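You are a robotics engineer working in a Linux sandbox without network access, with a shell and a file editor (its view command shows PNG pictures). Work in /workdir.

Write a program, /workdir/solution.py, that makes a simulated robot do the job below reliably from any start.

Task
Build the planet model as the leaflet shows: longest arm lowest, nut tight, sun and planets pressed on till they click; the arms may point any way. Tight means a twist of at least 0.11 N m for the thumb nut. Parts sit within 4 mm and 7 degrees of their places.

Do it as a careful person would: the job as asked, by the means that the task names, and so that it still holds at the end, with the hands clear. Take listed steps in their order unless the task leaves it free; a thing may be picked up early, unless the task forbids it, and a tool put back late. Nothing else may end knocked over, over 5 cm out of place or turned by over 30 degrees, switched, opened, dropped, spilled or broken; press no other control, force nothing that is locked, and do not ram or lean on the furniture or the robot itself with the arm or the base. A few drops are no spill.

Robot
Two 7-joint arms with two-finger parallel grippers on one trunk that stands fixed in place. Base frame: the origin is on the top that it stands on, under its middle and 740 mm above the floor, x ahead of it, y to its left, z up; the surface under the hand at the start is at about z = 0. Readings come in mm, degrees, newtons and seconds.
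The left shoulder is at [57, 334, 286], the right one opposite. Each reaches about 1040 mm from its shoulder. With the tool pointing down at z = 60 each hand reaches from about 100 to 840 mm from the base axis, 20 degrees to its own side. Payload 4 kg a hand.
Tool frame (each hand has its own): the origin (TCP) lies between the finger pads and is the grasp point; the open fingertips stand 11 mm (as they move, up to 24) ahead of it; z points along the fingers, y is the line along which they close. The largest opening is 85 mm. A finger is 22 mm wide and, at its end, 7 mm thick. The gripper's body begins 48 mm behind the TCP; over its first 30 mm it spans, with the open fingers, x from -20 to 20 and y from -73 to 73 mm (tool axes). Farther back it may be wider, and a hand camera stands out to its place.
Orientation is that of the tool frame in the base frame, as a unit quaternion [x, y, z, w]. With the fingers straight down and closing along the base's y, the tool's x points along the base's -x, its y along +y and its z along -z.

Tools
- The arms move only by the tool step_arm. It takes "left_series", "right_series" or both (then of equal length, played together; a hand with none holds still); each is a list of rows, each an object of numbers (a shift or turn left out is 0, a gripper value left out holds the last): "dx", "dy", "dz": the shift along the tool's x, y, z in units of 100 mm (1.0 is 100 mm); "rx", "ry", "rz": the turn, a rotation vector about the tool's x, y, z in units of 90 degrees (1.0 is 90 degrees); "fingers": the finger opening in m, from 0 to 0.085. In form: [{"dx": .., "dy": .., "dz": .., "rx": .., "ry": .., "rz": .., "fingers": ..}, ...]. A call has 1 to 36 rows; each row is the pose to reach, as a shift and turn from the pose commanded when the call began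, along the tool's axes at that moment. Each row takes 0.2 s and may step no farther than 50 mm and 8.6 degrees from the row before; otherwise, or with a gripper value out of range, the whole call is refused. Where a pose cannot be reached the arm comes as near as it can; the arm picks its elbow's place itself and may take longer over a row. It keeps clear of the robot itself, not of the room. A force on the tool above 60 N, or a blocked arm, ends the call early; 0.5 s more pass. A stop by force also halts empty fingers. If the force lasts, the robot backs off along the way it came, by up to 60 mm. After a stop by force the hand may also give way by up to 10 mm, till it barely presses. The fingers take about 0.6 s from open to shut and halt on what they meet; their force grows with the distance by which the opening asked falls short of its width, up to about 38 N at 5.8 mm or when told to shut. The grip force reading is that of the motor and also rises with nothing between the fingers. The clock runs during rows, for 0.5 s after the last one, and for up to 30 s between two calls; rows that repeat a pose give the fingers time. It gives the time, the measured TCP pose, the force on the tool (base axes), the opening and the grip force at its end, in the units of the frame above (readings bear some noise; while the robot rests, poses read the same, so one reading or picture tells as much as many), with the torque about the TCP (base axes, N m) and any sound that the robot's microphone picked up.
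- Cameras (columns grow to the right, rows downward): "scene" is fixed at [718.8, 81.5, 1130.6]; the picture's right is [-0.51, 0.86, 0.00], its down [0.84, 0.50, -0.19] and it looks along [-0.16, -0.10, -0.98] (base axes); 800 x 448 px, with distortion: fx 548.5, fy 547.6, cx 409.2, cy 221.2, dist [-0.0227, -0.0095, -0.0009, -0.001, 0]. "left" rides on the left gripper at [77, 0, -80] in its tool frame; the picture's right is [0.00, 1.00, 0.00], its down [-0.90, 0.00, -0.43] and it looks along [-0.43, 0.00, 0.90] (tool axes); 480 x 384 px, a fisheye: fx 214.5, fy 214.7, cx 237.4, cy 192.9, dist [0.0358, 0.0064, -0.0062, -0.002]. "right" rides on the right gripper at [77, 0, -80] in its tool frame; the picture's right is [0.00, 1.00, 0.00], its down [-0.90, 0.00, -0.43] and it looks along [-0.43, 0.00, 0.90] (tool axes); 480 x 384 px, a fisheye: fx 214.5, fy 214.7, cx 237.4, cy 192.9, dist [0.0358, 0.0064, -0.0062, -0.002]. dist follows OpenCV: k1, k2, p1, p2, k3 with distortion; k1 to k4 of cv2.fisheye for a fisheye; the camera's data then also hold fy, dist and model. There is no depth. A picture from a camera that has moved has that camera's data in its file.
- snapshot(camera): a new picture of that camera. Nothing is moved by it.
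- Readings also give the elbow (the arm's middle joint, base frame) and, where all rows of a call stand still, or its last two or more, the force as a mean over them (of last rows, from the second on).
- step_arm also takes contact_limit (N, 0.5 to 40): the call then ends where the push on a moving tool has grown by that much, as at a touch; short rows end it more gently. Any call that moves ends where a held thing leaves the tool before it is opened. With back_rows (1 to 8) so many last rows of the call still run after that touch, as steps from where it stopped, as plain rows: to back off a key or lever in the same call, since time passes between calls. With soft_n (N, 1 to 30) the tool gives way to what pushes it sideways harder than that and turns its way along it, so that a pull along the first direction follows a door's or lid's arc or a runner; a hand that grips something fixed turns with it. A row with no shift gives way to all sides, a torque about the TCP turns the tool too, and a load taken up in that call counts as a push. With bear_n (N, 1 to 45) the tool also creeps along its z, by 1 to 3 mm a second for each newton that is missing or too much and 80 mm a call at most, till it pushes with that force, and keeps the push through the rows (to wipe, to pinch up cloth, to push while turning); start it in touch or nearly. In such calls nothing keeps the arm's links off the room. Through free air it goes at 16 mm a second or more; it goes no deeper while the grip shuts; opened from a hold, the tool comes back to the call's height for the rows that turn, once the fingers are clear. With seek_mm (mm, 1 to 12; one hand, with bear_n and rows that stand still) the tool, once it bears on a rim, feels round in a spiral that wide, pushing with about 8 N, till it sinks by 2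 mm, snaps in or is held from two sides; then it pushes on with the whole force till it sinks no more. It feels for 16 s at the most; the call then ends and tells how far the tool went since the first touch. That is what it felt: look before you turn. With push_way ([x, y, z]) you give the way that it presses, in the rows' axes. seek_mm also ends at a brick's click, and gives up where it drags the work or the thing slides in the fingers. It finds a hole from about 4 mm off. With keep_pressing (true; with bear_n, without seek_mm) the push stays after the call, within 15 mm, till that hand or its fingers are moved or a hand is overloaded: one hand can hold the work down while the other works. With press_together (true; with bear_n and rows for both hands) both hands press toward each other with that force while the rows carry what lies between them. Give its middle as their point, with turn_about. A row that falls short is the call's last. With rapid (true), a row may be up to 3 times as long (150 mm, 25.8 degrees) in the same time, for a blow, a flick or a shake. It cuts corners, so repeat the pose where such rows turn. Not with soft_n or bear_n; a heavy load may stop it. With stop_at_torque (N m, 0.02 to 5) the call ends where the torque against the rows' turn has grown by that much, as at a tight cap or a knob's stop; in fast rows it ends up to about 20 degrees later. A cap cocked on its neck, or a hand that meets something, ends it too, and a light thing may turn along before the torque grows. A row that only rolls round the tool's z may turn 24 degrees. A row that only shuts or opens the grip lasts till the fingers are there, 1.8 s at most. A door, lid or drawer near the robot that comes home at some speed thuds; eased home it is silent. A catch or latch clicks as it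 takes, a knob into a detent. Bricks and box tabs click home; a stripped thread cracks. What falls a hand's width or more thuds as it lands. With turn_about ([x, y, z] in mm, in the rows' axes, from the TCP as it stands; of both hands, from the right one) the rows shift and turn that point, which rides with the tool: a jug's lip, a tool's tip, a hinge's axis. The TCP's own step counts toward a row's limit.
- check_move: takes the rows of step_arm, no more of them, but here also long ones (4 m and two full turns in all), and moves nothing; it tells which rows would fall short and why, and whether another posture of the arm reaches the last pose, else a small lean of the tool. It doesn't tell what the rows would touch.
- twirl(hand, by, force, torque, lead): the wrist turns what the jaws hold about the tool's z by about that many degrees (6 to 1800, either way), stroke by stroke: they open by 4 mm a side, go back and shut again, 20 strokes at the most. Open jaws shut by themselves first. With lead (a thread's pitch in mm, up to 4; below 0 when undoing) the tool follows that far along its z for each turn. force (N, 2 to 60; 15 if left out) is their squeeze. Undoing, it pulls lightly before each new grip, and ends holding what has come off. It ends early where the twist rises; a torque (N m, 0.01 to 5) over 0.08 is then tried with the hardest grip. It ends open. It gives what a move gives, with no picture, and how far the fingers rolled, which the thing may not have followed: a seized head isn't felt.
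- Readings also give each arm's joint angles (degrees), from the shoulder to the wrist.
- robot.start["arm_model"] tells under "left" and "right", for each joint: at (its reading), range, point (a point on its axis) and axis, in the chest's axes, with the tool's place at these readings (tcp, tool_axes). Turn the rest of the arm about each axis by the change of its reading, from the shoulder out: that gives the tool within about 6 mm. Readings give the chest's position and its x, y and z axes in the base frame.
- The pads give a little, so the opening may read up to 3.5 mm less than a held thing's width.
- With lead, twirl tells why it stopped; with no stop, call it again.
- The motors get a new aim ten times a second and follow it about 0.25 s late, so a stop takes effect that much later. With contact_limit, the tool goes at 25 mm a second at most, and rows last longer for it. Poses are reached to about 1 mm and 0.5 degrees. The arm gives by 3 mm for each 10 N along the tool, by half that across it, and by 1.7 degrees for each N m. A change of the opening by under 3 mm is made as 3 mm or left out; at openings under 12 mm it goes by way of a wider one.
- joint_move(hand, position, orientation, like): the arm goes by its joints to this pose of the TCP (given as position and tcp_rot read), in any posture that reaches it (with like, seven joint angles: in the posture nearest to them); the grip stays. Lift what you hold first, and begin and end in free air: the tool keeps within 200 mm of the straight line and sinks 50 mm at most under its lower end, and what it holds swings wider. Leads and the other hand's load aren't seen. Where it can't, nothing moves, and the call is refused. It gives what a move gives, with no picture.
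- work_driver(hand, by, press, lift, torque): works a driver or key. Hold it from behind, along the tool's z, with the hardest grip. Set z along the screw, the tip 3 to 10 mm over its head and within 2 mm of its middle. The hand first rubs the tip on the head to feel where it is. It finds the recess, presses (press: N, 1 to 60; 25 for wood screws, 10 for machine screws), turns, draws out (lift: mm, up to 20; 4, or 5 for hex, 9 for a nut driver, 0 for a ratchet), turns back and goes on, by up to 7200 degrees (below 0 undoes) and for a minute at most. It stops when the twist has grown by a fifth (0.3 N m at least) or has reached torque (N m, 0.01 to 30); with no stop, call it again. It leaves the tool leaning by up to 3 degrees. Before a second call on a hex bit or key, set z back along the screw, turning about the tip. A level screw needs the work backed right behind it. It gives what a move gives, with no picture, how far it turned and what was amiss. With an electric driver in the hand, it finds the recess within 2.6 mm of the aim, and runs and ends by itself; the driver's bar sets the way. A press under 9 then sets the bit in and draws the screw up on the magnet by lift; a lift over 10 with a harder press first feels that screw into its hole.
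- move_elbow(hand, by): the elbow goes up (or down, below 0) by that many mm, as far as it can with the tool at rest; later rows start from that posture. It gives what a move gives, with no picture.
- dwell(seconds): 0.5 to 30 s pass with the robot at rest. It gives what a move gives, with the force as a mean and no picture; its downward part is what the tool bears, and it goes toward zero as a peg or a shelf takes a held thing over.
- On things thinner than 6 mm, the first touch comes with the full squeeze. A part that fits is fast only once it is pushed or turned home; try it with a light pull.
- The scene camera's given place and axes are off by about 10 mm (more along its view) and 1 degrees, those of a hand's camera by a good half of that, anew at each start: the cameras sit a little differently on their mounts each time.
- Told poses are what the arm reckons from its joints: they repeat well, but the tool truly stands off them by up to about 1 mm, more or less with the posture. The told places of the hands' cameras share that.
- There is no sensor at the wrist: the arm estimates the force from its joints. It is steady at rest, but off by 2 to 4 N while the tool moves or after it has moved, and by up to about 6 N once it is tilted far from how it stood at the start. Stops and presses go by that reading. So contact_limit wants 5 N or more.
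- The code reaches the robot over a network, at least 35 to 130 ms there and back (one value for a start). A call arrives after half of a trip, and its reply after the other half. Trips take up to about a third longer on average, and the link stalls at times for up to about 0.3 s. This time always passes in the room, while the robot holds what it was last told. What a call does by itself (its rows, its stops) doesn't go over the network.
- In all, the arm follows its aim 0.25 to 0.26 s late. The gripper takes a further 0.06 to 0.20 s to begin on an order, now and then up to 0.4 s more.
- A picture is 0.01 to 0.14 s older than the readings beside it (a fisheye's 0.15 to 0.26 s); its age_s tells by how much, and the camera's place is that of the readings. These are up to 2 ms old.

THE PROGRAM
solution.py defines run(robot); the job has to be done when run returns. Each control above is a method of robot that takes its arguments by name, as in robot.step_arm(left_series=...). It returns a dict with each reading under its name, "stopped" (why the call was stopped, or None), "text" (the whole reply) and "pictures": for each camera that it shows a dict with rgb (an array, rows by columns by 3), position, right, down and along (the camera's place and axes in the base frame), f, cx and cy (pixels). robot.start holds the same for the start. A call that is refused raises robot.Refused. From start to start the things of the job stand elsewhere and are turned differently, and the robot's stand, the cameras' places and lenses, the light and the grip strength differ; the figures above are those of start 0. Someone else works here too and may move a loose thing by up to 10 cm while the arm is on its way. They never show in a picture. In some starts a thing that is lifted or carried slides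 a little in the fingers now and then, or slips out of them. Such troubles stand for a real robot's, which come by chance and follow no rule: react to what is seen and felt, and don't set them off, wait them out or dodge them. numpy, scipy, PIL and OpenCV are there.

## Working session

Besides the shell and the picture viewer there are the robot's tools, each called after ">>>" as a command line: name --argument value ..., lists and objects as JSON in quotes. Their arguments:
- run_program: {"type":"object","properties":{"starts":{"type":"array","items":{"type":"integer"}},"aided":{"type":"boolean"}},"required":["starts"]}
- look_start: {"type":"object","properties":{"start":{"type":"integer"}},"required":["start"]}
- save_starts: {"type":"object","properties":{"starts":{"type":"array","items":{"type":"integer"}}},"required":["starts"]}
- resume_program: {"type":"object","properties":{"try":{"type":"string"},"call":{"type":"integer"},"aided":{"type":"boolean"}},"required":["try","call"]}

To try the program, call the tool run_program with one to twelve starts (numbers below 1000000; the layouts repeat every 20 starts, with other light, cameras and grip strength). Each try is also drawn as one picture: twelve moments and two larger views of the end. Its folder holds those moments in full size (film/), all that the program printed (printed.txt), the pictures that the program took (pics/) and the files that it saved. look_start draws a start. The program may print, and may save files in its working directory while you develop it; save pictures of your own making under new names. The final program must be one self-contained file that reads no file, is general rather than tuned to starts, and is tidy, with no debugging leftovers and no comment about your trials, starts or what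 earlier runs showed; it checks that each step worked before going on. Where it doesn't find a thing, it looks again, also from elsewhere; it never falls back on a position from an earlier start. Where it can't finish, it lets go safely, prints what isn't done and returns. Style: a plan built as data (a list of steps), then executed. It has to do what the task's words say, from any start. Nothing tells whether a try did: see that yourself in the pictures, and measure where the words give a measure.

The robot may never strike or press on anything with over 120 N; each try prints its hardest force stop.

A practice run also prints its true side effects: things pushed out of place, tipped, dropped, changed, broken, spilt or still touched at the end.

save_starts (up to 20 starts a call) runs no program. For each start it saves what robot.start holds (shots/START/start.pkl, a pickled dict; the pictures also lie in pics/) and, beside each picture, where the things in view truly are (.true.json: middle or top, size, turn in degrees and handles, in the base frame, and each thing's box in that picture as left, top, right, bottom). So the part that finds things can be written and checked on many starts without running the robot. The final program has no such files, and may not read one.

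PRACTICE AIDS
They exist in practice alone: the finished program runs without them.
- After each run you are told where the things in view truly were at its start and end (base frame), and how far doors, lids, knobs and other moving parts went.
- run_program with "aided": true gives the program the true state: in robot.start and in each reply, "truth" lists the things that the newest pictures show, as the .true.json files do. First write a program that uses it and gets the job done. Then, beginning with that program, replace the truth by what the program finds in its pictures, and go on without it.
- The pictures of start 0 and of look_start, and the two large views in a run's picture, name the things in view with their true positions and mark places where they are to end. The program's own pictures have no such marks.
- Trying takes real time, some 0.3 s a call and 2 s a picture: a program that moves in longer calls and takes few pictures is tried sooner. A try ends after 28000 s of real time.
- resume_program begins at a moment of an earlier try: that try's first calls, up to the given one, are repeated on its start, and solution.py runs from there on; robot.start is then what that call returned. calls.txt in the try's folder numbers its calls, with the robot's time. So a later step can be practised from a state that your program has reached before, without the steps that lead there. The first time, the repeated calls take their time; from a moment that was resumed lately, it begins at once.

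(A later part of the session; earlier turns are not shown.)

View /tmp/a.png

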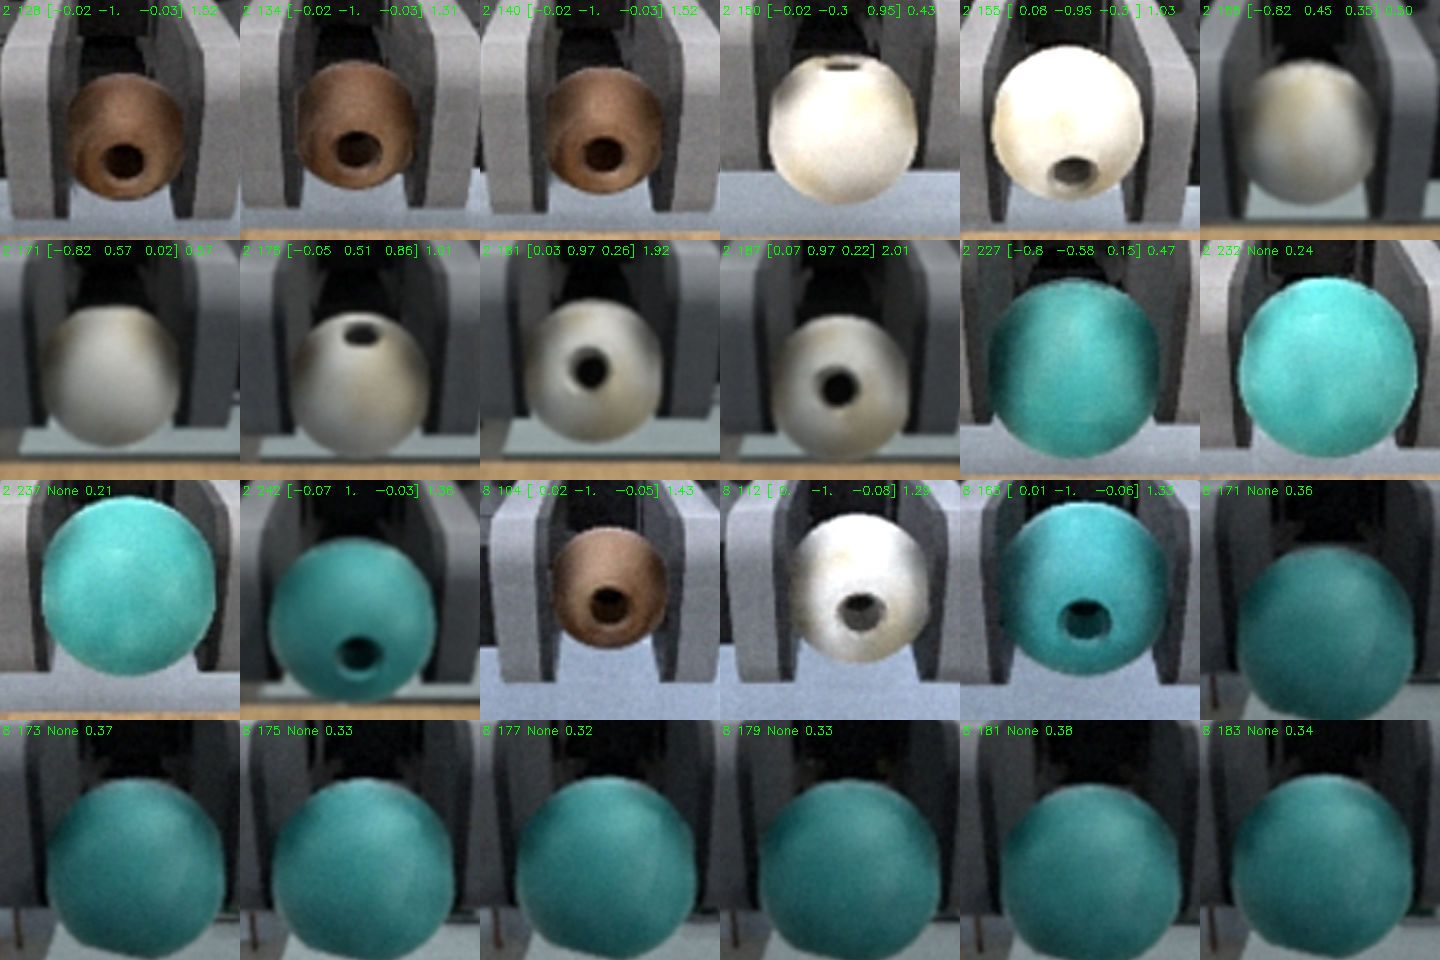

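```bash
cd /workdir/dev; wc -l p*.py devhelp.py e0.py; cat p1_geom.py p2_kin.py p3_parts.py
```

```text
  107 p1_geom.py
  201 p2_kin.py
   74 p3_parts.py
  174 p4_view.py
  150 p5_room.py
  332 p6_model.py
  188 p7_shop.py
  231 p8_skills.py
  318 p9_build.py
  118 devhelp.py
    1 e0.py
 1894 total
import contextlib
import copy
import itertools
import math

import cv2
import numpy as np
from scipy import ndimage
from scipy.optimize import least_squares
from scipy.spatial.transform import Rotation

UP = np.array([0.0, 0.0, 1.0])
POINTING_DOWN = np.diag([1.0, -1.0, -1.0])


class Trouble(Exception):
    """A step did not work out; the message says what was seen or felt."""


# ---------------------------------------------------------------- geometry (mm, degrees)

def norm(v):
    return float(np.linalg.norm(v))


def unit(v):
    v = np.asarray(v, float)
    return v / (np.linalg.norm(v, axis=-1, keepdims=True) + 1e-12)


def turn(rotvec):
    """Rotation matrix of a rotation vector."""
    x, y, z = rotvec
    size = math.sqrt(x * x + y * y + z * z)
    if size < 1e-9:
        return np.eye(3)
    k = np.array([[0, -z, y], [z, 0, -x], [-y, x, 0]]) / size
    return np.eye(3) + math.sin(math.radians(size)) * k + (1 - math.cos(math.radians(size))) * k @ k


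def rotvec_of(R):
    return Rotation.from_matrix(R).as_rotvec(degrees=True)


def angle_between(a, b):
    return math.degrees(math.atan2(norm(np.cross(a, b)), float(np.dot(a, b))))


def turn_onto(a, b):
    """The smallest rotation that takes direction a to direction b."""
    axis = np.cross(a, b)
    if norm(axis) < 1e-9:
        axis = across(a)[0]
    return turn(unit(axis) * angle_between(a, b))


def across(axis):
    """Two unit vectors at right angles to an axis and to each other."""
    axis = unit(axis)
    u = unit(np.cross([0.0, 1.0, 0.0] if abs(axis[1]) < 0.9 else [1.0, 0.0, 0.0], axis))
    return u, np.cross(axis, u)


def wrap(angle):
    return (angle + 180.0) % 360.0 - 180.0


def heading(angle):
    return np.array([math.cos(math.radians(angle)), math.sin(math.radians(angle)), 0.0])


def bearing(v):
    return math.degrees(math.atan2(v[1], v[0]))


def at_height(p, z):
    return np.array([p[0], p[1], z], float)


def tool_axes(yaw, pitch=0.0, roll=0.0):
    """A tool pointing down with its camera towards yaw; pitch swings the fingers to the camera's side."""
    return turn(UP * yaw) @ POINTING_DOWN @ turn([roll, 0, 0]) @ turn([0, pitch, 0])


class Pose:
    def __init__(self, p, R=None):
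        self.p = np.array(p, float)
        self.R = np.eye(3) if R is None else np.array(R, float)

    def __matmul__(self, other):
        return Pose(self.p + self.R @ other.p, self.R @ other.R)

    def inverse(self):
        return Pose(-self.R.T @ self.p, self.R.T)

    def to_world(self, points):
        return np.asarray(points, float) @ self.R.T + self.p

    def to_local(self, points):
        return (np.asarray(points, float) - self.p) @ self.R

    def shifted(self, by):
        return Pose(self.p + by, self.R)


def backed(pose, by):
    return pose.shifted(-by * pose.R[:, 2])


# ---------------------------------------------------------------- the robot's arms

ELBOW_SWING = 2.6  # mm that the elbow may swing out for each degree that the tool turns


class Linkage:
    """One arm's joints, for telling beforehand what it reaches with its elbow up."""

    def __init__(self, start, side):
        model = start["arm_model"][side]
        chest = Pose(start["chest position"], np.array(start["chest axes"]).T)
        self.zero = np.array(model["at"], float)
        self.limits = np.array(model["range"], float)
        self.points = chest.to_world(model["point"])
        self.axes = unit(np.array(model["axis"]) @ chest.R.T)
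        u, _, vt = np.linalg.svd(chest.R @ np.array(model["tool_axes"]).T)
        self.tool = Pose(chest.to_world(model["tcp"]), u @ vt)
        self.column = at_height(self.points[0], 0.0)
        self.sense = np.sign(self.axes[0][2])

    def forward(self, q):
        """The tool's pose, and each joint's point and axis."""
        R, t = np.eye(3), np.zeros(3)
        points, axes = np.empty((7, 3)), np.empty((7, 3))
        for i in range(7):
            points[i], axes[i] = R @ self.points[i] + t, R @ self.axes[i]
            R = R @ turn(self.axes[i] * (q[i] - self.zero[i]))
            t = points[i] - R @ self.points[i]
        return Pose(t, R) @ self.tool, points, axes

    def middle_line(self, q):
        """Points along the arm from above the shoulder to the gripper; the last four are past the wrist."""
        tool, joints, _ = self.forward(q)
        return np.concatenate([np.linspace(joints[1], joints[3], 5)[2:], np.linspace(joints[3], joints[5], 6),
                               np.linspace(joints[5], tool.p, 5)[1:]])

    def follow(self, pose, q):
        """Joint angles near q that give the pose with the third joint straight, or None."""
        q = np.array(q, float)
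        q[2] = 0.0
        free = [0, 1, 3, 4, 5, 6]
        for _ in range(25):
            now, points, axes = self.forward(q)
            miss = np.r_[pose.p - now.p, np.radians(rotvec_of(pose.R @ now.R.T)) * 300]
            if norm(miss) < 1.0:
                return q
            J = np.hstack([np.cross(axes, now.p - points), axes * 300])[free].T
            step = np.degrees(np.linalg.solve(J.T @ J + 40 * np.eye(6), J.T @ miss))
            q[free] += step * min(1.0, 35 / (np.abs(step).max() + 1e-9))
            q[3] = max(q[3], 3.0)
        return None

    def slack(self, q):
        """How many degrees are left to the nearest joint limit; a nearly straight elbow counts as one."""
        return min((q - self.limits[:, 0]).min(), (self.limits[:, 1] - q).min(), (q[3] - 12.0) / 2)

    def solve(self, pose):
        """The elbow-up posture for a pose, or None where the arm does not reach it."""
        wrist = pose.p - 309.0 * pose.R[:, 2] - self.column
        span = norm(wrist - UP * self.points[1][2])
        if not 240.0 < span < 812.0:
            return None
        azimuth = bearing(wrist)
        bend = 2 * math.degrees(math.acos(min(span / 820.0, 1.0)))
        roll = wrap(swing_and_twist(pose.R)[1] - azimuth)
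        q = self.follow(pose, [self.sense * azimuth, 90 - bend / 2, 0, bend, 0, 90 - bend / 2, self.sense * roll])
        if q is None:
            return None
        if abs(wrap(q[4])) > 115:
            q[4:] = q[4] + 180, -q[5], q[6] + 180
        q = wrap(q)
        return q if self.slack(q) > 3.0 else None


def swing_and_twist(R):
    """An orientation as a lean from pointing down (a rotation vector) and a yaw before that lean."""
    lean = turn_onto(-UP, R[:, 2])
    return rotvec_of(lean), bearing((lean.T @ R)[:, 0])


class Hand:
    """Moves one hand along straight lines and keeps its newest readings."""

    def __init__(self, robot, side, readings):
        self.robot, self.side, self.readings = robot, side, readings
        self.links, self.aim, self.sounds = Linkage(robot.start, side), self.pose, ""
        self.tool_from_camera, self.mount_error, self.mat_tone = None, np.zeros(6), np.array([4.55, -0.07, 0.02])

    def read(self, name):
        return np.array(self.readings[f"{self.side}_{name}"], float)

    @property
    def pose(self):
        return Pose(self.read("position"), Rotation.from_quat(self.read("tcp_rot")).as_matrix())

    @property
    def gap(self):
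        return float(self.read("finger_gap"))

    def call(self, control, **arguments):
        try:
            reply = getattr(self.robot, control)(**arguments)
        except self.robot.Refused as refusal:
            raise Trouble(f"{control} was refused: {refusal}") from refusal
        self.readings.update({name: value for name, value in reply.items() if name in self.readings})
        self.sounds += f" {reply.get('heard', '')}"
        if "hand" in arguments:
            self.aim = self.pose
        return reply

    def play(self, poses, gap=None, **options):
        """Rows count from the pose last commanded; the aim, our reckoning of it, is drawn towards the readings."""
        rows = []
        for pose in poses:
            numbers = np.r_[self.aim.to_local(pose.p) / 100, rotvec_of(self.aim.R.T @ pose.R) / 90].round(6)
            rows.append(dict(zip(("dx", "dy", "dz", "rx", "ry", "rz"), map(float, numbers))))
            if gap is not None:
                rows[-1]["fingers"] = float(np.clip(gap, 0, 85)) / 1000
        reply = self.call("step_arm", **{f"{self.side}_series": rows}, **options)
        last, now = poses[-1], self.pose
        if reply["stopped"] or "bear_n" in options or norm(now.p - last.p) > 1.5:
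            self.aim = now
        else:
            self.aim = Pose(last.p + 0.35 * (now.p - last.p), turn(0.35 * rotvec_of(now.R @ last.R.T)) @ last.R)
        return reply

    def between(self, a, b, stride):
        """Poses from a to b, turning the way that keeps the last joint within its range."""
        (lean_a, yaw_a), (lean_b, yaw_b) = swing_and_twist(a.R), swing_and_twist(b.R)
        out_a, out_b = (bearing(x.p - 309.0 * x.R[:, 2] - self.links.column) for x in (a, b))
        spin = wrap(yaw_b - out_b) - wrap(yaw_a - out_a) + wrap(out_b - out_a)
        if abs(wrap(spin)) < 12:
            spin = wrap(spin)
        count = max(1, math.ceil(norm(b.p - a.p) / stride), math.ceil(math.hypot(spin, 1.3 * norm(lean_b - lean_a)) / 8))
        return [Pose(a.p + (b.p - a.p) * t, turn(lean_a + (lean_b - lean_a) * t) @ tool_axes(yaw_a + spin * t))
                for t in np.arange(1, count + 1) / count]

    def path(self, goals):
        poses = []
        for goal in goals:
            poses += self.between(poses[-1] if poses else self.pose, goal, 45.0)
        return poses

    def elbow_drift(self):
        """How far the elbow has swung away from its highest place."""
        q = self.links.solve(self.pose)
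        return 0.0 if q is None else norm(self.read("elbow") - self.links.forward(q)[1][3])

    def move(self, *goals, gap=None, leeway=None):
        """Go through the goals in free air. Turns swing the elbow out; it is raised before that exceeds the leeway."""
        poses = self.path(goals)
        while poses:
            count = math.ceil(len(poses) / math.ceil(len(poses) / 36))
            if leeway is not None:
                swing = ELBOW_SWING * np.cumsum([norm(rotvec_of(a.R.T @ b.R)) for a, b in zip([self.pose] + poses, poses[:count])])
                if self.elbow_drift() > max(leeway - swing[-1], 35):
                    self.call("move_elbow", hand=self.side, by=200)
                count = max(min(count, 3), np.searchsorted(swing, leeway - self.elbow_drift(), "right"))
            reply = self.play(poses[:count], gap)
            if reply["stopped"] or norm(self.pose.p - poses[count - 1].p) > 6:
                raise Trouble(f"the {self.side} hand did not get there: {reply['stopped'] or 'out of reach'}")
            poses = poses[count:]

    def settle(self, goal, within=0.5):
        """Go to a pose exactly. The joints stick in small steps, so a miss is mended by coming in anew."""
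        self.move(goal)
        for _ in range(3):
            if norm((self.pose.p - goal.p) * (1, 1, 0.5)) > within:
                self.move(backed(goal, 4), goal)

    def swing_to(self, goal):
        """Go by the joints into the elbow-up posture of a pose."""
        q = self.links.solve(goal)
        if q is None:
            raise Trouble(f"the {self.side} hand does not reach {goal.p.round()}")
        self.call("joint_move", hand=self.side, position=goal.p.tolist(),
                  orientation=Rotation.from_matrix(goal.R).as_quat().tolist(), like=q.tolist())

    def look(self):
        self.call("dwell", seconds=0.5)
        return View(self, self.call("snapshot", camera=self.side)["pictures"][self.side])

    def fingers(self, gap, rows=1):
        return self.play([self.aim] * rows, gap)

    def feel(self, goal, limit, stride=4.0):
        """Go slowly towards a pose until something pushes back."""
        return self.play(self.between(self.aim, goal, max(stride, norm(goal.p - self.aim.p) / 34)), contact_limit=limit)

    def bear_down(self, force, **options):
        return self.play([self.aim] * 4, bear_n=force, push_way=(-UP @ self.aim.R).tolist(), **options)

    def ease_off(self):
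        """Rise till the tool no longer bears down on anything."""
        for _ in range(8):
            force = self.read("ft_force")[2]
            if force > 3.5:
                self.play([self.aim.shifted(UP * 0.35 * (force - 1))] * 2)
                self.aim = self.pose

# ---------------------------------------------------------------- the gripper's shape, in tool axes

def tip_reach(gap):
    """How far the fingertips stand ahead of the TCP at this opening."""
    return math.sqrt(57.4 ** 2 - (gap / 2 - 5.5) ** 2) - 33.4


def gripper_boxes(gap):
    """Rows of (x0, y0, z0, x1, y1, z1); the first four are the pads."""
    tip, inner = tip_reach(gap), gap / 2
    finger = [(-11, inner, tip - 5, 11, inner + 7, tip), (-11, inner, tip - 37, 11, inner + 13, tip - 5),
              (-19, inner, -35, 19, inner + 33, tip - 37), (-20, 14, -90, 20, 65 + 0.14 * gap, -35)]
    both = [box for x0, y0, z0, x1, y1, z1 in finger for box in ((x0, y0, z0, x1, y1, z1), (x0, -y1, z0, x1, -y0, z1))]
    body = [(-20, -20, -90, 20, 20, -48), (-38, -42, -180, 38, 42, -88), (-55, -25, -121, -29, 25, -84),
            (37, -10, -123, 62, 10, -102), (59, -22, -115, 97, 22, -83), (37, -55, -178, 85, 55, -130),
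            (-46, -46, -355, 46, 46, -180)]
    return np.array(both + body, float)


def box_points(boxes):
    """The corners and the middles of the edges and faces of each box."""
    share = np.array(list(itertools.product((0, 0.5, 1), repeat=3)))
    return boxes[:, None, :3] + share * (boxes[:, None, 3:] - boxes[:, None, :3])


def box_distance(points, low, high):
    outside = np.maximum(low - points, points - high)
    return np.linalg.norm(np.maximum(outside, 0), axis=-1) + np.minimum(outside.max(-1), 0)


# ---------------------------------------------------------------- outlines: (points, directions along the edge)

def circle(middle, axis, radius, count=48):
    u, v = across(axis)
    angles = np.linspace(0, 2 * np.pi, count, endpoint=False)[:, None]
    return middle + radius * (np.cos(angles) * u + np.sin(angles) * v), np.cos(angles) * v - np.sin(angles) * u


def arc(middle, axis, radius, towards, span, count):
    v = unit(np.cross(axis, towards))
    u = np.cross(v, unit(axis))
    angles = np.radians(np.linspace(-span, span, count))[:, None]
    return middle + radius * (np.cos(angles) * u + np.sin(angles) * v), np.cos(angles) * v - np.sin(angles) * u


def line(a, b, count):
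    a, b = np.asarray(a, float), np.asarray(b, float)
    return a + ((np.arange(count) + 0.5) / count)[:, None] * (b - a), np.tile(unit(b - a), (count, 1))


def joined(*outlines):
    return tuple(np.concatenate(column) for column in zip(*outlines))


def sphere_outline(middle, radius, eye, count=40):
    distance = norm(eye - middle)
    shrink = radius / distance
    return circle(middle + (eye - middle) * shrink ** 2, eye - middle, radius * math.sqrt(1 - shrink ** 2), count)


def rod_outline(a, b, radius, eye, count):
    side = radius * unit(np.cross(np.subtract(b, a), eye - np.asarray(a, float)))
    return joined(line(a + side, b + side, count), line(a - side, b - side, count))


def drum_outline(radius, half_height, hole, eye):
    """A short cylinder about z with a hole: the face that is seen and the near edge of the other, or its side."""
    face, off = UP * math.copysign(half_height, eye[2]), math.hypot(eye[0], eye[1])
    near = [arc(end, UP, radius, eye, 0.85 * math.degrees(math.acos(radius / off)), 16) for end in (-face, face) if off > 1.5 * radius]
    sides = [rod_outline(face, -face, radius, eye, 8)] if abs(eye[2]) < off else []
    if abs(eye[2]) < 0.35 * off:
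        return joined(*near, *sides)
    return joined(circle(face, UP, radius), circle(face, UP, hole, 20), *near[:1], *sides)
```

```bash
cd /workdir/dev; cat p4_view.py p5_room.py
```

```text
# ---------------------------------------------------------------- pictures

def tone_of(rgb):
    """Log brightness, redness and blueness; shade changes only the first."""
    logs = np.log(rgb + 6.0)
    return np.stack([logs.mean(-1), logs[..., 0] - logs[..., 1], logs[..., 2] - logs[..., 1]], -1)


def sample(image, pixels):
    flat = np.clip(pixels, -9, 9999).reshape(-1, pixels.shape[-2], 2).astype(np.float32)
    values = cv2.remap(image, flat, None, cv2.INTER_LINEAR, borderValue=(np.nan,) * 3)
    return values.reshape(pixels.shape[:-1] + image.shape[2:])


class View:
    """A picture of a hand's camera, with the gripper and the lens's dark corners blanked out."""

    thin_lines = False

    def __init__(self, hand, picture):
        u, _, vt = np.linalg.svd(np.column_stack([picture["right"], picture["down"], picture["along"]]))
        self.hand, self.gap, self.told = hand, hand.gap, Pose(picture["position"], u @ vt)
        hand.tool_from_camera = hand.tool_from_camera or self.told.inverse() @ hand.pose
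        self.tool = self.told @ hand.tool_from_camera
        self.focal, self.middle = np.array([picture["f"], picture["fy"]]), np.array([picture["cx"], picture["cy"]])
        self.bend = np.r_[picture["dist"][::-1], 1.0]
        self.whole = np.asarray(picture["rgb"], np.float32)
        hidden = np.ones(self.whole.shape[:2], np.uint8)
        cv2.circle(hidden, tuple(self.middle.round().astype(int).tolist()), int(1.08 * self.focal[0]), 0, -1)
        for box in box_points(gripper_boxes(hand.gap)[:9]):
            cv2.fillConvexPoly(hidden, cv2.convexHull(self.project(self.tool.to_world(box)).round().astype(np.int32)), 1)
        self.rgb = np.where(hidden[..., None] > 0, np.float32("nan"), self.whole)

    def camera(self, mount_error=None):
        error = self.hand.mount_error if mount_error is None else mount_error
        return self.told @ Pose(error[:3], turn(error[3:]))

    @property
    def eye(self):
        return self.camera().p

    def project(self, points, mount_error=None):
        q = self.camera(mount_error).to_local(points)
        off = np.hypot(q[..., 0], q[..., 1]) + 1e-9
        angle = np.minimum(np.arctan2(off, q[..., 2]), 1.5)
        return q[..., :2] * (angle * np.polyval(self.bend, angle ** 2) / off)[..., None] * self.focal + self.middle

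    def rays(self, pixels):
        m = (np.asarray(pixels, float) - self.middle) / self.focal
        bent = angle = np.hypot(m[..., 0], m[..., 1]) + 1e-9
        for _ in range(6):
            angle = bent / np.polyval(self.bend, angle ** 2)
        return np.concatenate([m * (np.sin(angle) / bent)[..., None], np.cos(angle)[..., None]], -1) @ self.camera().R.T

    def tones(self, points):
        """The tone seen at each point against that of the board's mat; NaN where it is hidden."""
        return tone_of(sample(self.rgb, self.project(points))) - self.hand.mat_tone

    def variant(self, **changes):
        twin = copy.copy(self)
        vars(twin).update(changes)
        return twin

    def without(self, balls):
        """The view with what these balls (x, y, z, radius) cover blanked out."""
        hidden = np.zeros(self.rgb.shape[:2], np.uint8)
        local = self.camera().to_local(balls[:, :3])
        balls, local = balls[local[:, 2] > 10], local[local[:, 2] > 10]
        radii = 1.1 * self.focal[0] * balls[:, 3] / np.linalg.norm(local, axis=1) + 1
        for pixel, radius in zip(self.project(balls[:, :3]).round().astype(int).tolist(), radii.round().astype(int).tolist()):
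            cv2.circle(hidden, pixel, radius, 1, -1)
        return self.variant(rgb=np.where(hidden[..., None] > 0, np.float32("nan"), self.rgb))

    def trace(self, points, directions, reach):
        """For each point of an outline the clearest edge (or thin light line) within reach pixels across it."""
        pixels = self.project(points)
        along = unit(self.project(points + 0.1 * directions) - pixels)
        normals = np.stack([-along[:, 1], along[:, 0]], -1)
        steps = np.arange(-reach - 2, reach + 2.01, 0.25)
        strips = pixels[:, None] + steps[:, None] * normals[:, None]
        colours = sum(sample(self.rgb, strips + shift * along[:, None]) for shift in (-0.8, 0, 0.8)) / 3
        slope = ndimage.gaussian_filter1d(colours, 2.4, axis=1, order=2 if self.thin_lines else 1, truncate=3)
        strength = -16 * slope[..., :2].sum(-1) if self.thin_lines else 4 * np.linalg.norm(slope, axis=-1)
        strength = np.nan_to_num(strength)[:, 7:-7]
        before, peak, after = strength[:, :-2], strength[:, 1:-1], strength[:, 2:]
        merit = peak * ((peak > before) & (peak >= after) & (before * after > 0)) / (1 + (steps[8:-8] / reach) ** 2)
        rows, best = np.arange(len(points)), merit.argmax(1)
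        a, b, c = before[rows, best], peak[rows, best], after[rows, best]
        offset = steps[8:-8][best] + 0.25 * np.clip((a - c) / (2 * (a - 2 * b + c) - 1e-6), -1, 1)
        weight = np.clip((merit[rows, best] - 2.5) / 10, 0, 1)
        return pixels + offset[:, None] * normals, normals, np.where(np.isnan(colours[:, len(steps) // 2, 0]), np.nan, weight)


def fit_outline(views, outline, guess, spread, reaches=(5, 3, 2)):
    """Adjust the numbers that outline(numbers, view) depends on till it lies on the edges in all views.

    Returns them and the share of the visible outline that met an edge."""
    numbers = guess = np.array(guess, float)

    def misses(trial):
        return np.concatenate([((view.project(outline(trial, view)[0]) - pixels) * normals).sum(1)
                               for view, (pixels, normals, _) in zip(views, traces)])

    for reach in reaches:
        traces = [view.trace(*outline(numbers, view), reach) for view in views]
        weight = np.concatenate([trace[2] for trace in traces])
        visible, weight = ~np.isnan(weight), np.nan_to_num(weight)
        for softness in (0.5 * reach, 0.3 * reach, 0.2 * reach):
            miss = misses(numbers)
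            J = np.column_stack([(misses(numbers + 0.02 * step) - miss) / 0.02 for step in np.eye(len(guess))])
            trust = weight / (1 + (miss / softness) ** 2)
            prior = 1 / np.square(spread) * np.ones(len(guess))
            numbers = numbers - np.linalg.solve(J.T @ (J * trust[:, None]) + np.diag(prior),
                                                J.T @ (trust * miss) + prior * (numbers - guess))
    met = np.sqrt(weight) / (1 + (misses(numbers) / 0.9) ** 4)
    return numbers, met.sum() / max(visible.sum(), 0.4 * len(visible))


def fit_pose(views, outline, pose, spread, reaches=(5, 3, 2), axes=np.eye(3)):
    """Shift and turn a pose along these axes till its outline fits; outline(eye) is in the pose's own frame.

    A seventh spread tells by how many per cent the outline may seem too large or too small."""
    shapes = {view: outline(pose.to_local(view.eye)) for view in views}

    def moved(numbers):
        return Pose(pose.p + axes @ numbers[:3], turn(axes @ numbers[3:6]) @ pose.R)

    def placed(numbers, view):
        trial = moved(numbers)
        return trial.to_world(shapes[view][0] * (1 + numbers[6:].sum() / 100)), shapes[view][1] @ trial.R.T

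    numbers, quality = fit_outline(views, placed, np.zeros(len(spread)), spread, reaches)
    return moved(numbers), quality


def best_views(views, point, count):
    """The views that show a point most steeply and from nearest."""
    around = circle(point, UP, 10, 8)[0]
    merit = [unit(view.eye - point)[2] ** 4 / norm(view.eye - point) * np.isfinite(view.tones(around)).mean() ** 2 for view in views]
    return [views[i] for i in np.argsort(merit)[::-1][:count] if merit[i] >= 0.15 * max(merit)]


def plan_grid(frame, low, high, step, z):
    """Points of a level grid in a frame; the first index runs along its x."""
    x, y = np.meshgrid(np.arange(low[0], high[0], step), np.arange(low[1], high[1], step), indexing="ij")
    return frame.to_world(np.stack([x, y, np.full_like(x, z, float)], -1))


def plan_picture(views, grid, reach=450.0):
    """The tones on a level grid, mostly from the views that look down on it steeply and from near by."""
    tones, weights = np.zeros(grid.shape, np.float32), np.zeros(grid.shape[:2], np.float32)
    for view in views:
        near = np.abs(grid[..., :2] - view.eye[:2]).max(-1) < reach
        window = np.ix_(near.any(1), near.any(0))
        if near.any():
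            seen, sight = view.tones(grid[window]), view.eye - grid[window]
            weight = (unit(sight)[..., 2] ** 10 / np.square(sight).sum(-1)) * np.isfinite(seen[..., 0])
            tones[window] += np.nan_to_num(seen) * weight[..., None]
            weights[window] += weight
    return tones / np.where(weights > 0, weights, np.nan)[..., None]


def likeness(tones, tone, spread):
    """1 where the tones are this one, falling to 0; 0 where nothing was seen."""
    return np.nan_to_num(np.exp(-0.5 * np.square((tones - tone) / spread).sum(-1) ** 2 / 4)).astype(np.float32)


def ring_mean(image, inner, outer):
    """The mean over a ring (radii in pixels) about each pixel."""
    span = np.arange(-math.ceil(outer), math.ceil(outer) + 1)
    radius = np.hypot(span[:, None], span)
    kernel = (np.clip(outer + 0.5 - radius, 0, 1) - (np.clip(inner + 0.5 - radius, 0, 1) if inner else 0)).astype(np.float32)
    return cv2.filter2D(image, -1, kernel / kernel.sum(), borderType=cv2.BORDER_CONSTANT)

# ---------------------------------------------------------------- the room: table, board, leaflet

WOOD, WOOD_SPREAD = (0.1, 0.25, -0.31), (0.35, 0.06, 0.08)
BOARD_TOP, BOARD_RIM = 8.0, 7.0
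LEAFLET_WIDTH, LEAFLET_LENGTH, LEAFLET_LEAN = 430.0, 305.0, 30.0
DIAL_RADIUS, DIAL_TOP, DIAL_RINGS = 85.0, 25.8, (57.4, 78.2)
FIRST_SEAT, POST_TOP, PIN_TOP = 28.0, 140.0, 116.0


def find_dial(views):
    """The middle of the dial, which is darker and bluer than the mat and has a brass boss; or None."""
    best, middle = 0.45, None
    for view in views:
        grid = plan_grid(Pose(at_height(view.eye, 0)), (-650, -650), (650, 650), 4, DIAL_TOP)
        tones = view.tones(grid)
        seen = (~np.isnan(tones)).astype(np.float32)
        boss, face, mat = (ring_mean(np.nan_to_num(tones), *ring) / np.maximum(ring_mean(seen, *ring), 0.3)
                           for ring in ((0, 6), (8, 20), (24, 29)))
        score = np.clip([(face - mat)[..., 2] / 0.25, (mat - face)[..., 0] / 0.25, (mat - boss)[..., 2] / 0.75], 0, 1.2)
        score = score.prod(0) ** (1 / 2) * unit(view.eye - grid)[..., 2] ** 0.5 * ring_mean(seen, 0, 20)[..., 0]
        if score.max() > best:
            best, middle = score.max(), grid.reshape(-1, 3)[score.argmax()]
    return middle if middle is None else at_height(middle, 0)


def balance_colours(hand, views, dial):
    """Take the mat round the dial as the measure for a camera's brightness and colour cast."""
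    ring = joined(*(circle(dial + UP * BOARD_TOP, UP, radius, 90) for radius in (105, 115, 125)))[0]
    tones = np.concatenate([view.tones(ring) for view in views])
    if np.isfinite(tones[:, 0]).sum() > 60:
        hand.mat_tone = hand.mat_tone + np.nanmedian(tones, 0)


def dial_rings(middle):
    return joined(*(circle(middle + UP * DIAL_TOP, UP, radius, 72) for radius in DIAL_RINGS))


def fit_dial(views, middle, rise=0.01):
    """The dial's middle from its two gold rings, and how well they fit."""
    views = [view.variant(thin_lines=True) for view in views]
    return fit_outline(views, lambda p, view: dial_rings(p), middle, (20, 20, rise), (5, 4, 3, 2))


def find_pad(views, side):
    """Where the root of the light strip on a pad's side is, and the pixel at which it is seen."""
    view = views[0]
    root = Pose(view.tool.to_world([11, side * (view.gap / 2 + 3.9), tip_reach(view.gap) - 38.0]), view.tool.R)
    grid = plan_grid(root @ Pose((0, 0, 0), [[0, 0, 1], [1, 0, 0], [0, 1, 0]]), (-14, -12), (14, 32), 0.1, 0)
    light = np.nan_to_num(sample(np.min([view.whole for view in views], 0), view.project(grid))).mean(-1)
    across_strip, along_strip = np.gradient(cv2.GaussianBlur(light, (0, 0), 3))
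    long_edges = cv2.blur(across_strip, (180, 1), anchor=(0, 0))
    score = np.roll(long_edges, 26, 0).clip(0) * np.roll(-long_edges, -26, 0).clip(0) * cv2.blur(along_strip, (1, 36)).clip(0)
    score[:40] = score[-40:] = score[:, 240:] = 0
    return root.p, view.project(grid.reshape(-1, 3)[score.argmax()])


def fit_mount(hand, views):
    """Find how a camera sits on its mount, so that its views of the dial and the pads agree; returns the middle."""
    sightings = []
    for view in views:
        rough = find_dial([view])
        if rough is not None:
            middle, quality = fit_dial([view], rough, rise=20)
            if quality > 0.5:
                sightings.append((view, view.camera().to_local(middle + UP * DIAL_TOP)))
    if len(sightings) < 3:
        raise Trouble(f"the {hand.side} camera does not see the dial well enough")

    def disagreement(numbers, pads):
        dial = [view.camera(numbers[:6]).to_world(local) - [*numbers[6:], DIAL_TOP] for view, local in sightings]
        pixels = [views[0].project(root, numbers[:6]) - pixel for root, pixel in pads]
        return np.r_[np.ravel(np.divide(dial, (0.35, 0.35, 0.8))), np.ravel(pixels) / 0.25, numbers[:6] / (5, 5, 9, 0.6, 0.6, 0.6)]

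    numbers = np.zeros(8)
    for sides in ((), (1, -1), (1, -1)):
        numbers = least_squares(disagreement, numbers, loss="soft_l1", f_scale=2, args=([find_pad(views, side) for side in sides],)).x
        hand.mount_error = numbers[:6]
    return at_height(numbers[6:], 0)


class Room:
    """The fixed things. The bench frame lies under the board's middle, x away from the robot, y along the board."""

    def __init__(self, views, dial, columns):
        self.columns = np.array(columns)
        self.find_board(views, dial)
        grid = plan_grid(self.bench, (-600, -900), (400, 900), 2.5, 0.0)
        self.find_table(self.bench.to_local(grid), likeness(plan_picture(views, grid), WOOD, WOOD_SPREAD))
        self.find_leaflet(views)

    def find_board(self, views, dial):
        grid = plan_grid(Pose(dial), (-650, -650), (650, 650), 2.5, BOARD_TOP)
        mat = (cv2.blur(likeness(plan_picture(views, grid), (0, 0, 0), (0.3, 0.06, 0.06)), (3, 3)) > 0.5).astype(np.uint8)
        _, labels = cv2.connectedComponents(cv2.morphologyEx(mat, cv2.MORPH_OPEN, np.ones((5, 5), np.uint8)))
        near = np.linalg.norm(grid - dial, axis=-1) < DIAL_RADIUS + 45
        touching = np.bincount(labels[near & (labels > 0)])
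        if not touching.any():
            raise Trouble("the board is not to be seen")
        points = grid[np.isin(labels, np.flatnonzero(touching > 0.1 * touching.max()))][:, :2]
        middle, size, angle = cv2.minAreaRect(points.astype(np.float32))
        front = heading(angle + (90 if size[0] > size[1] else 0))
        self.bench = Pose(at_height(middle, 0), turn(UP * bearing(front * np.sign(front[:2] @ middle))))
        self.board = np.array([min(size) / 2 + BOARD_RIM + 1, max(size) / 2 + BOARD_RIM + 1, BOARD_TOP])

    def find_table(self, grid, wood):
        """How far the wooden top was seen to go; walls may stand beyond its ends."""
        wooden = cv2.morphologyEx((wood > 0.5).astype(np.uint8), cv2.MORPH_OPEN, np.ones((9, 9), np.uint8))
        _, labels = cv2.connectedComponents(wooden)
        beside = (np.abs(grid[..., :2]) < self.board[:2] + 30).all(-1) & (labels > 0)
        points = grid[np.isin(labels, labels[beside])][:, :2]
        self.table = np.array([np.minimum(points.min(0, initial=0), -self.board[:2]),
                               np.maximum(points.max(0, initial=0), self.board[:2])])
        columns = self.bench.to_local(self.columns)[:, 1]
        self.walls = min(self.table[0, 1], columns.min() - 200), max(self.table[1, 1], columns.max() + 100)

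    def find_leaflet(self, views):
        """The leaflet's lower edge: a straight stretch of paper of its width, with wood before and beside it."""
        best, width = -np.inf, int(LEAFLET_WIDTH / 2.5)
        for angle in np.arange(-12, 12.1, 1.5):
            frame = self.bench @ Pose((-self.board[0], 0, 0), turn(UP * angle))
            grid = plan_grid(frame, (-220, -520), (30, 520), 2.5, 0.0)
            tones = plan_picture(views, grid)
            paper = likeness(tones, (0.1, 0.06, -0.05), (0.6, 0.08, 0.09)) - likeness(tones, WOOD, WOOD_SPREAD)
            inside, longer = cv2.blur(paper, (width, 5)), cv2.blur(paper, (width + 40, 5))
            beside = (longer * (width + 40) - inside * width) / 40
            score = (inside - 0.4 * beside)[:-5] - inside[5:]
            if score.max() > best:
                row, column = np.unravel_index(score.argmax(), score.shape)
                best, self.leaflet = score.max(), Pose(grid[row + 3, column], frame.R @ turn([0, -LEAFLET_LEAN, 0]))

    def leaflet_filling(self):
        spots = itertools.product(np.arange(-LEAFLET_WIDTH / 2 + 6, LEAFLET_WIDTH / 2, 11), np.arange(6, LEAFLET_LENGTH, 11))
        points = self.leaflet.to_world([(0, y, z) for y, z in spots])
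        return np.column_stack([points, np.full(len(points), 8.0)])

    def floor_height(self, points, margin=0.0):
        return BOARD_TOP * (np.abs(self.bench.to_local(points)[..., :2]) < self.board[:2] + margin).all(-1)

    def floor_distance(self, points):
        return np.minimum(points[..., 2], box_distance(self.bench.to_local(points), -self.board, self.board))

    def wall_distance(self, points):
        """The distance to the leaflet, the walls and the robot's own columns."""
        along = self.bench.to_local(points)[..., 1]
        sheet = box_distance(self.leaflet.to_local(points), np.array([-250, -LEAFLET_WIDTH / 2, -40]),
                             np.array([0, LEAFLET_WIDTH / 2, LEAFLET_LENGTH]))
        column = np.linalg.norm(points[..., None, :2] - self.columns[:, :2], axis=-1).min(-1) - 62
        return np.minimum.reduce([sheet, along - self.walls[0], self.walls[1] - along,
                                  np.maximum(column, points[..., 2] - 350)])
```

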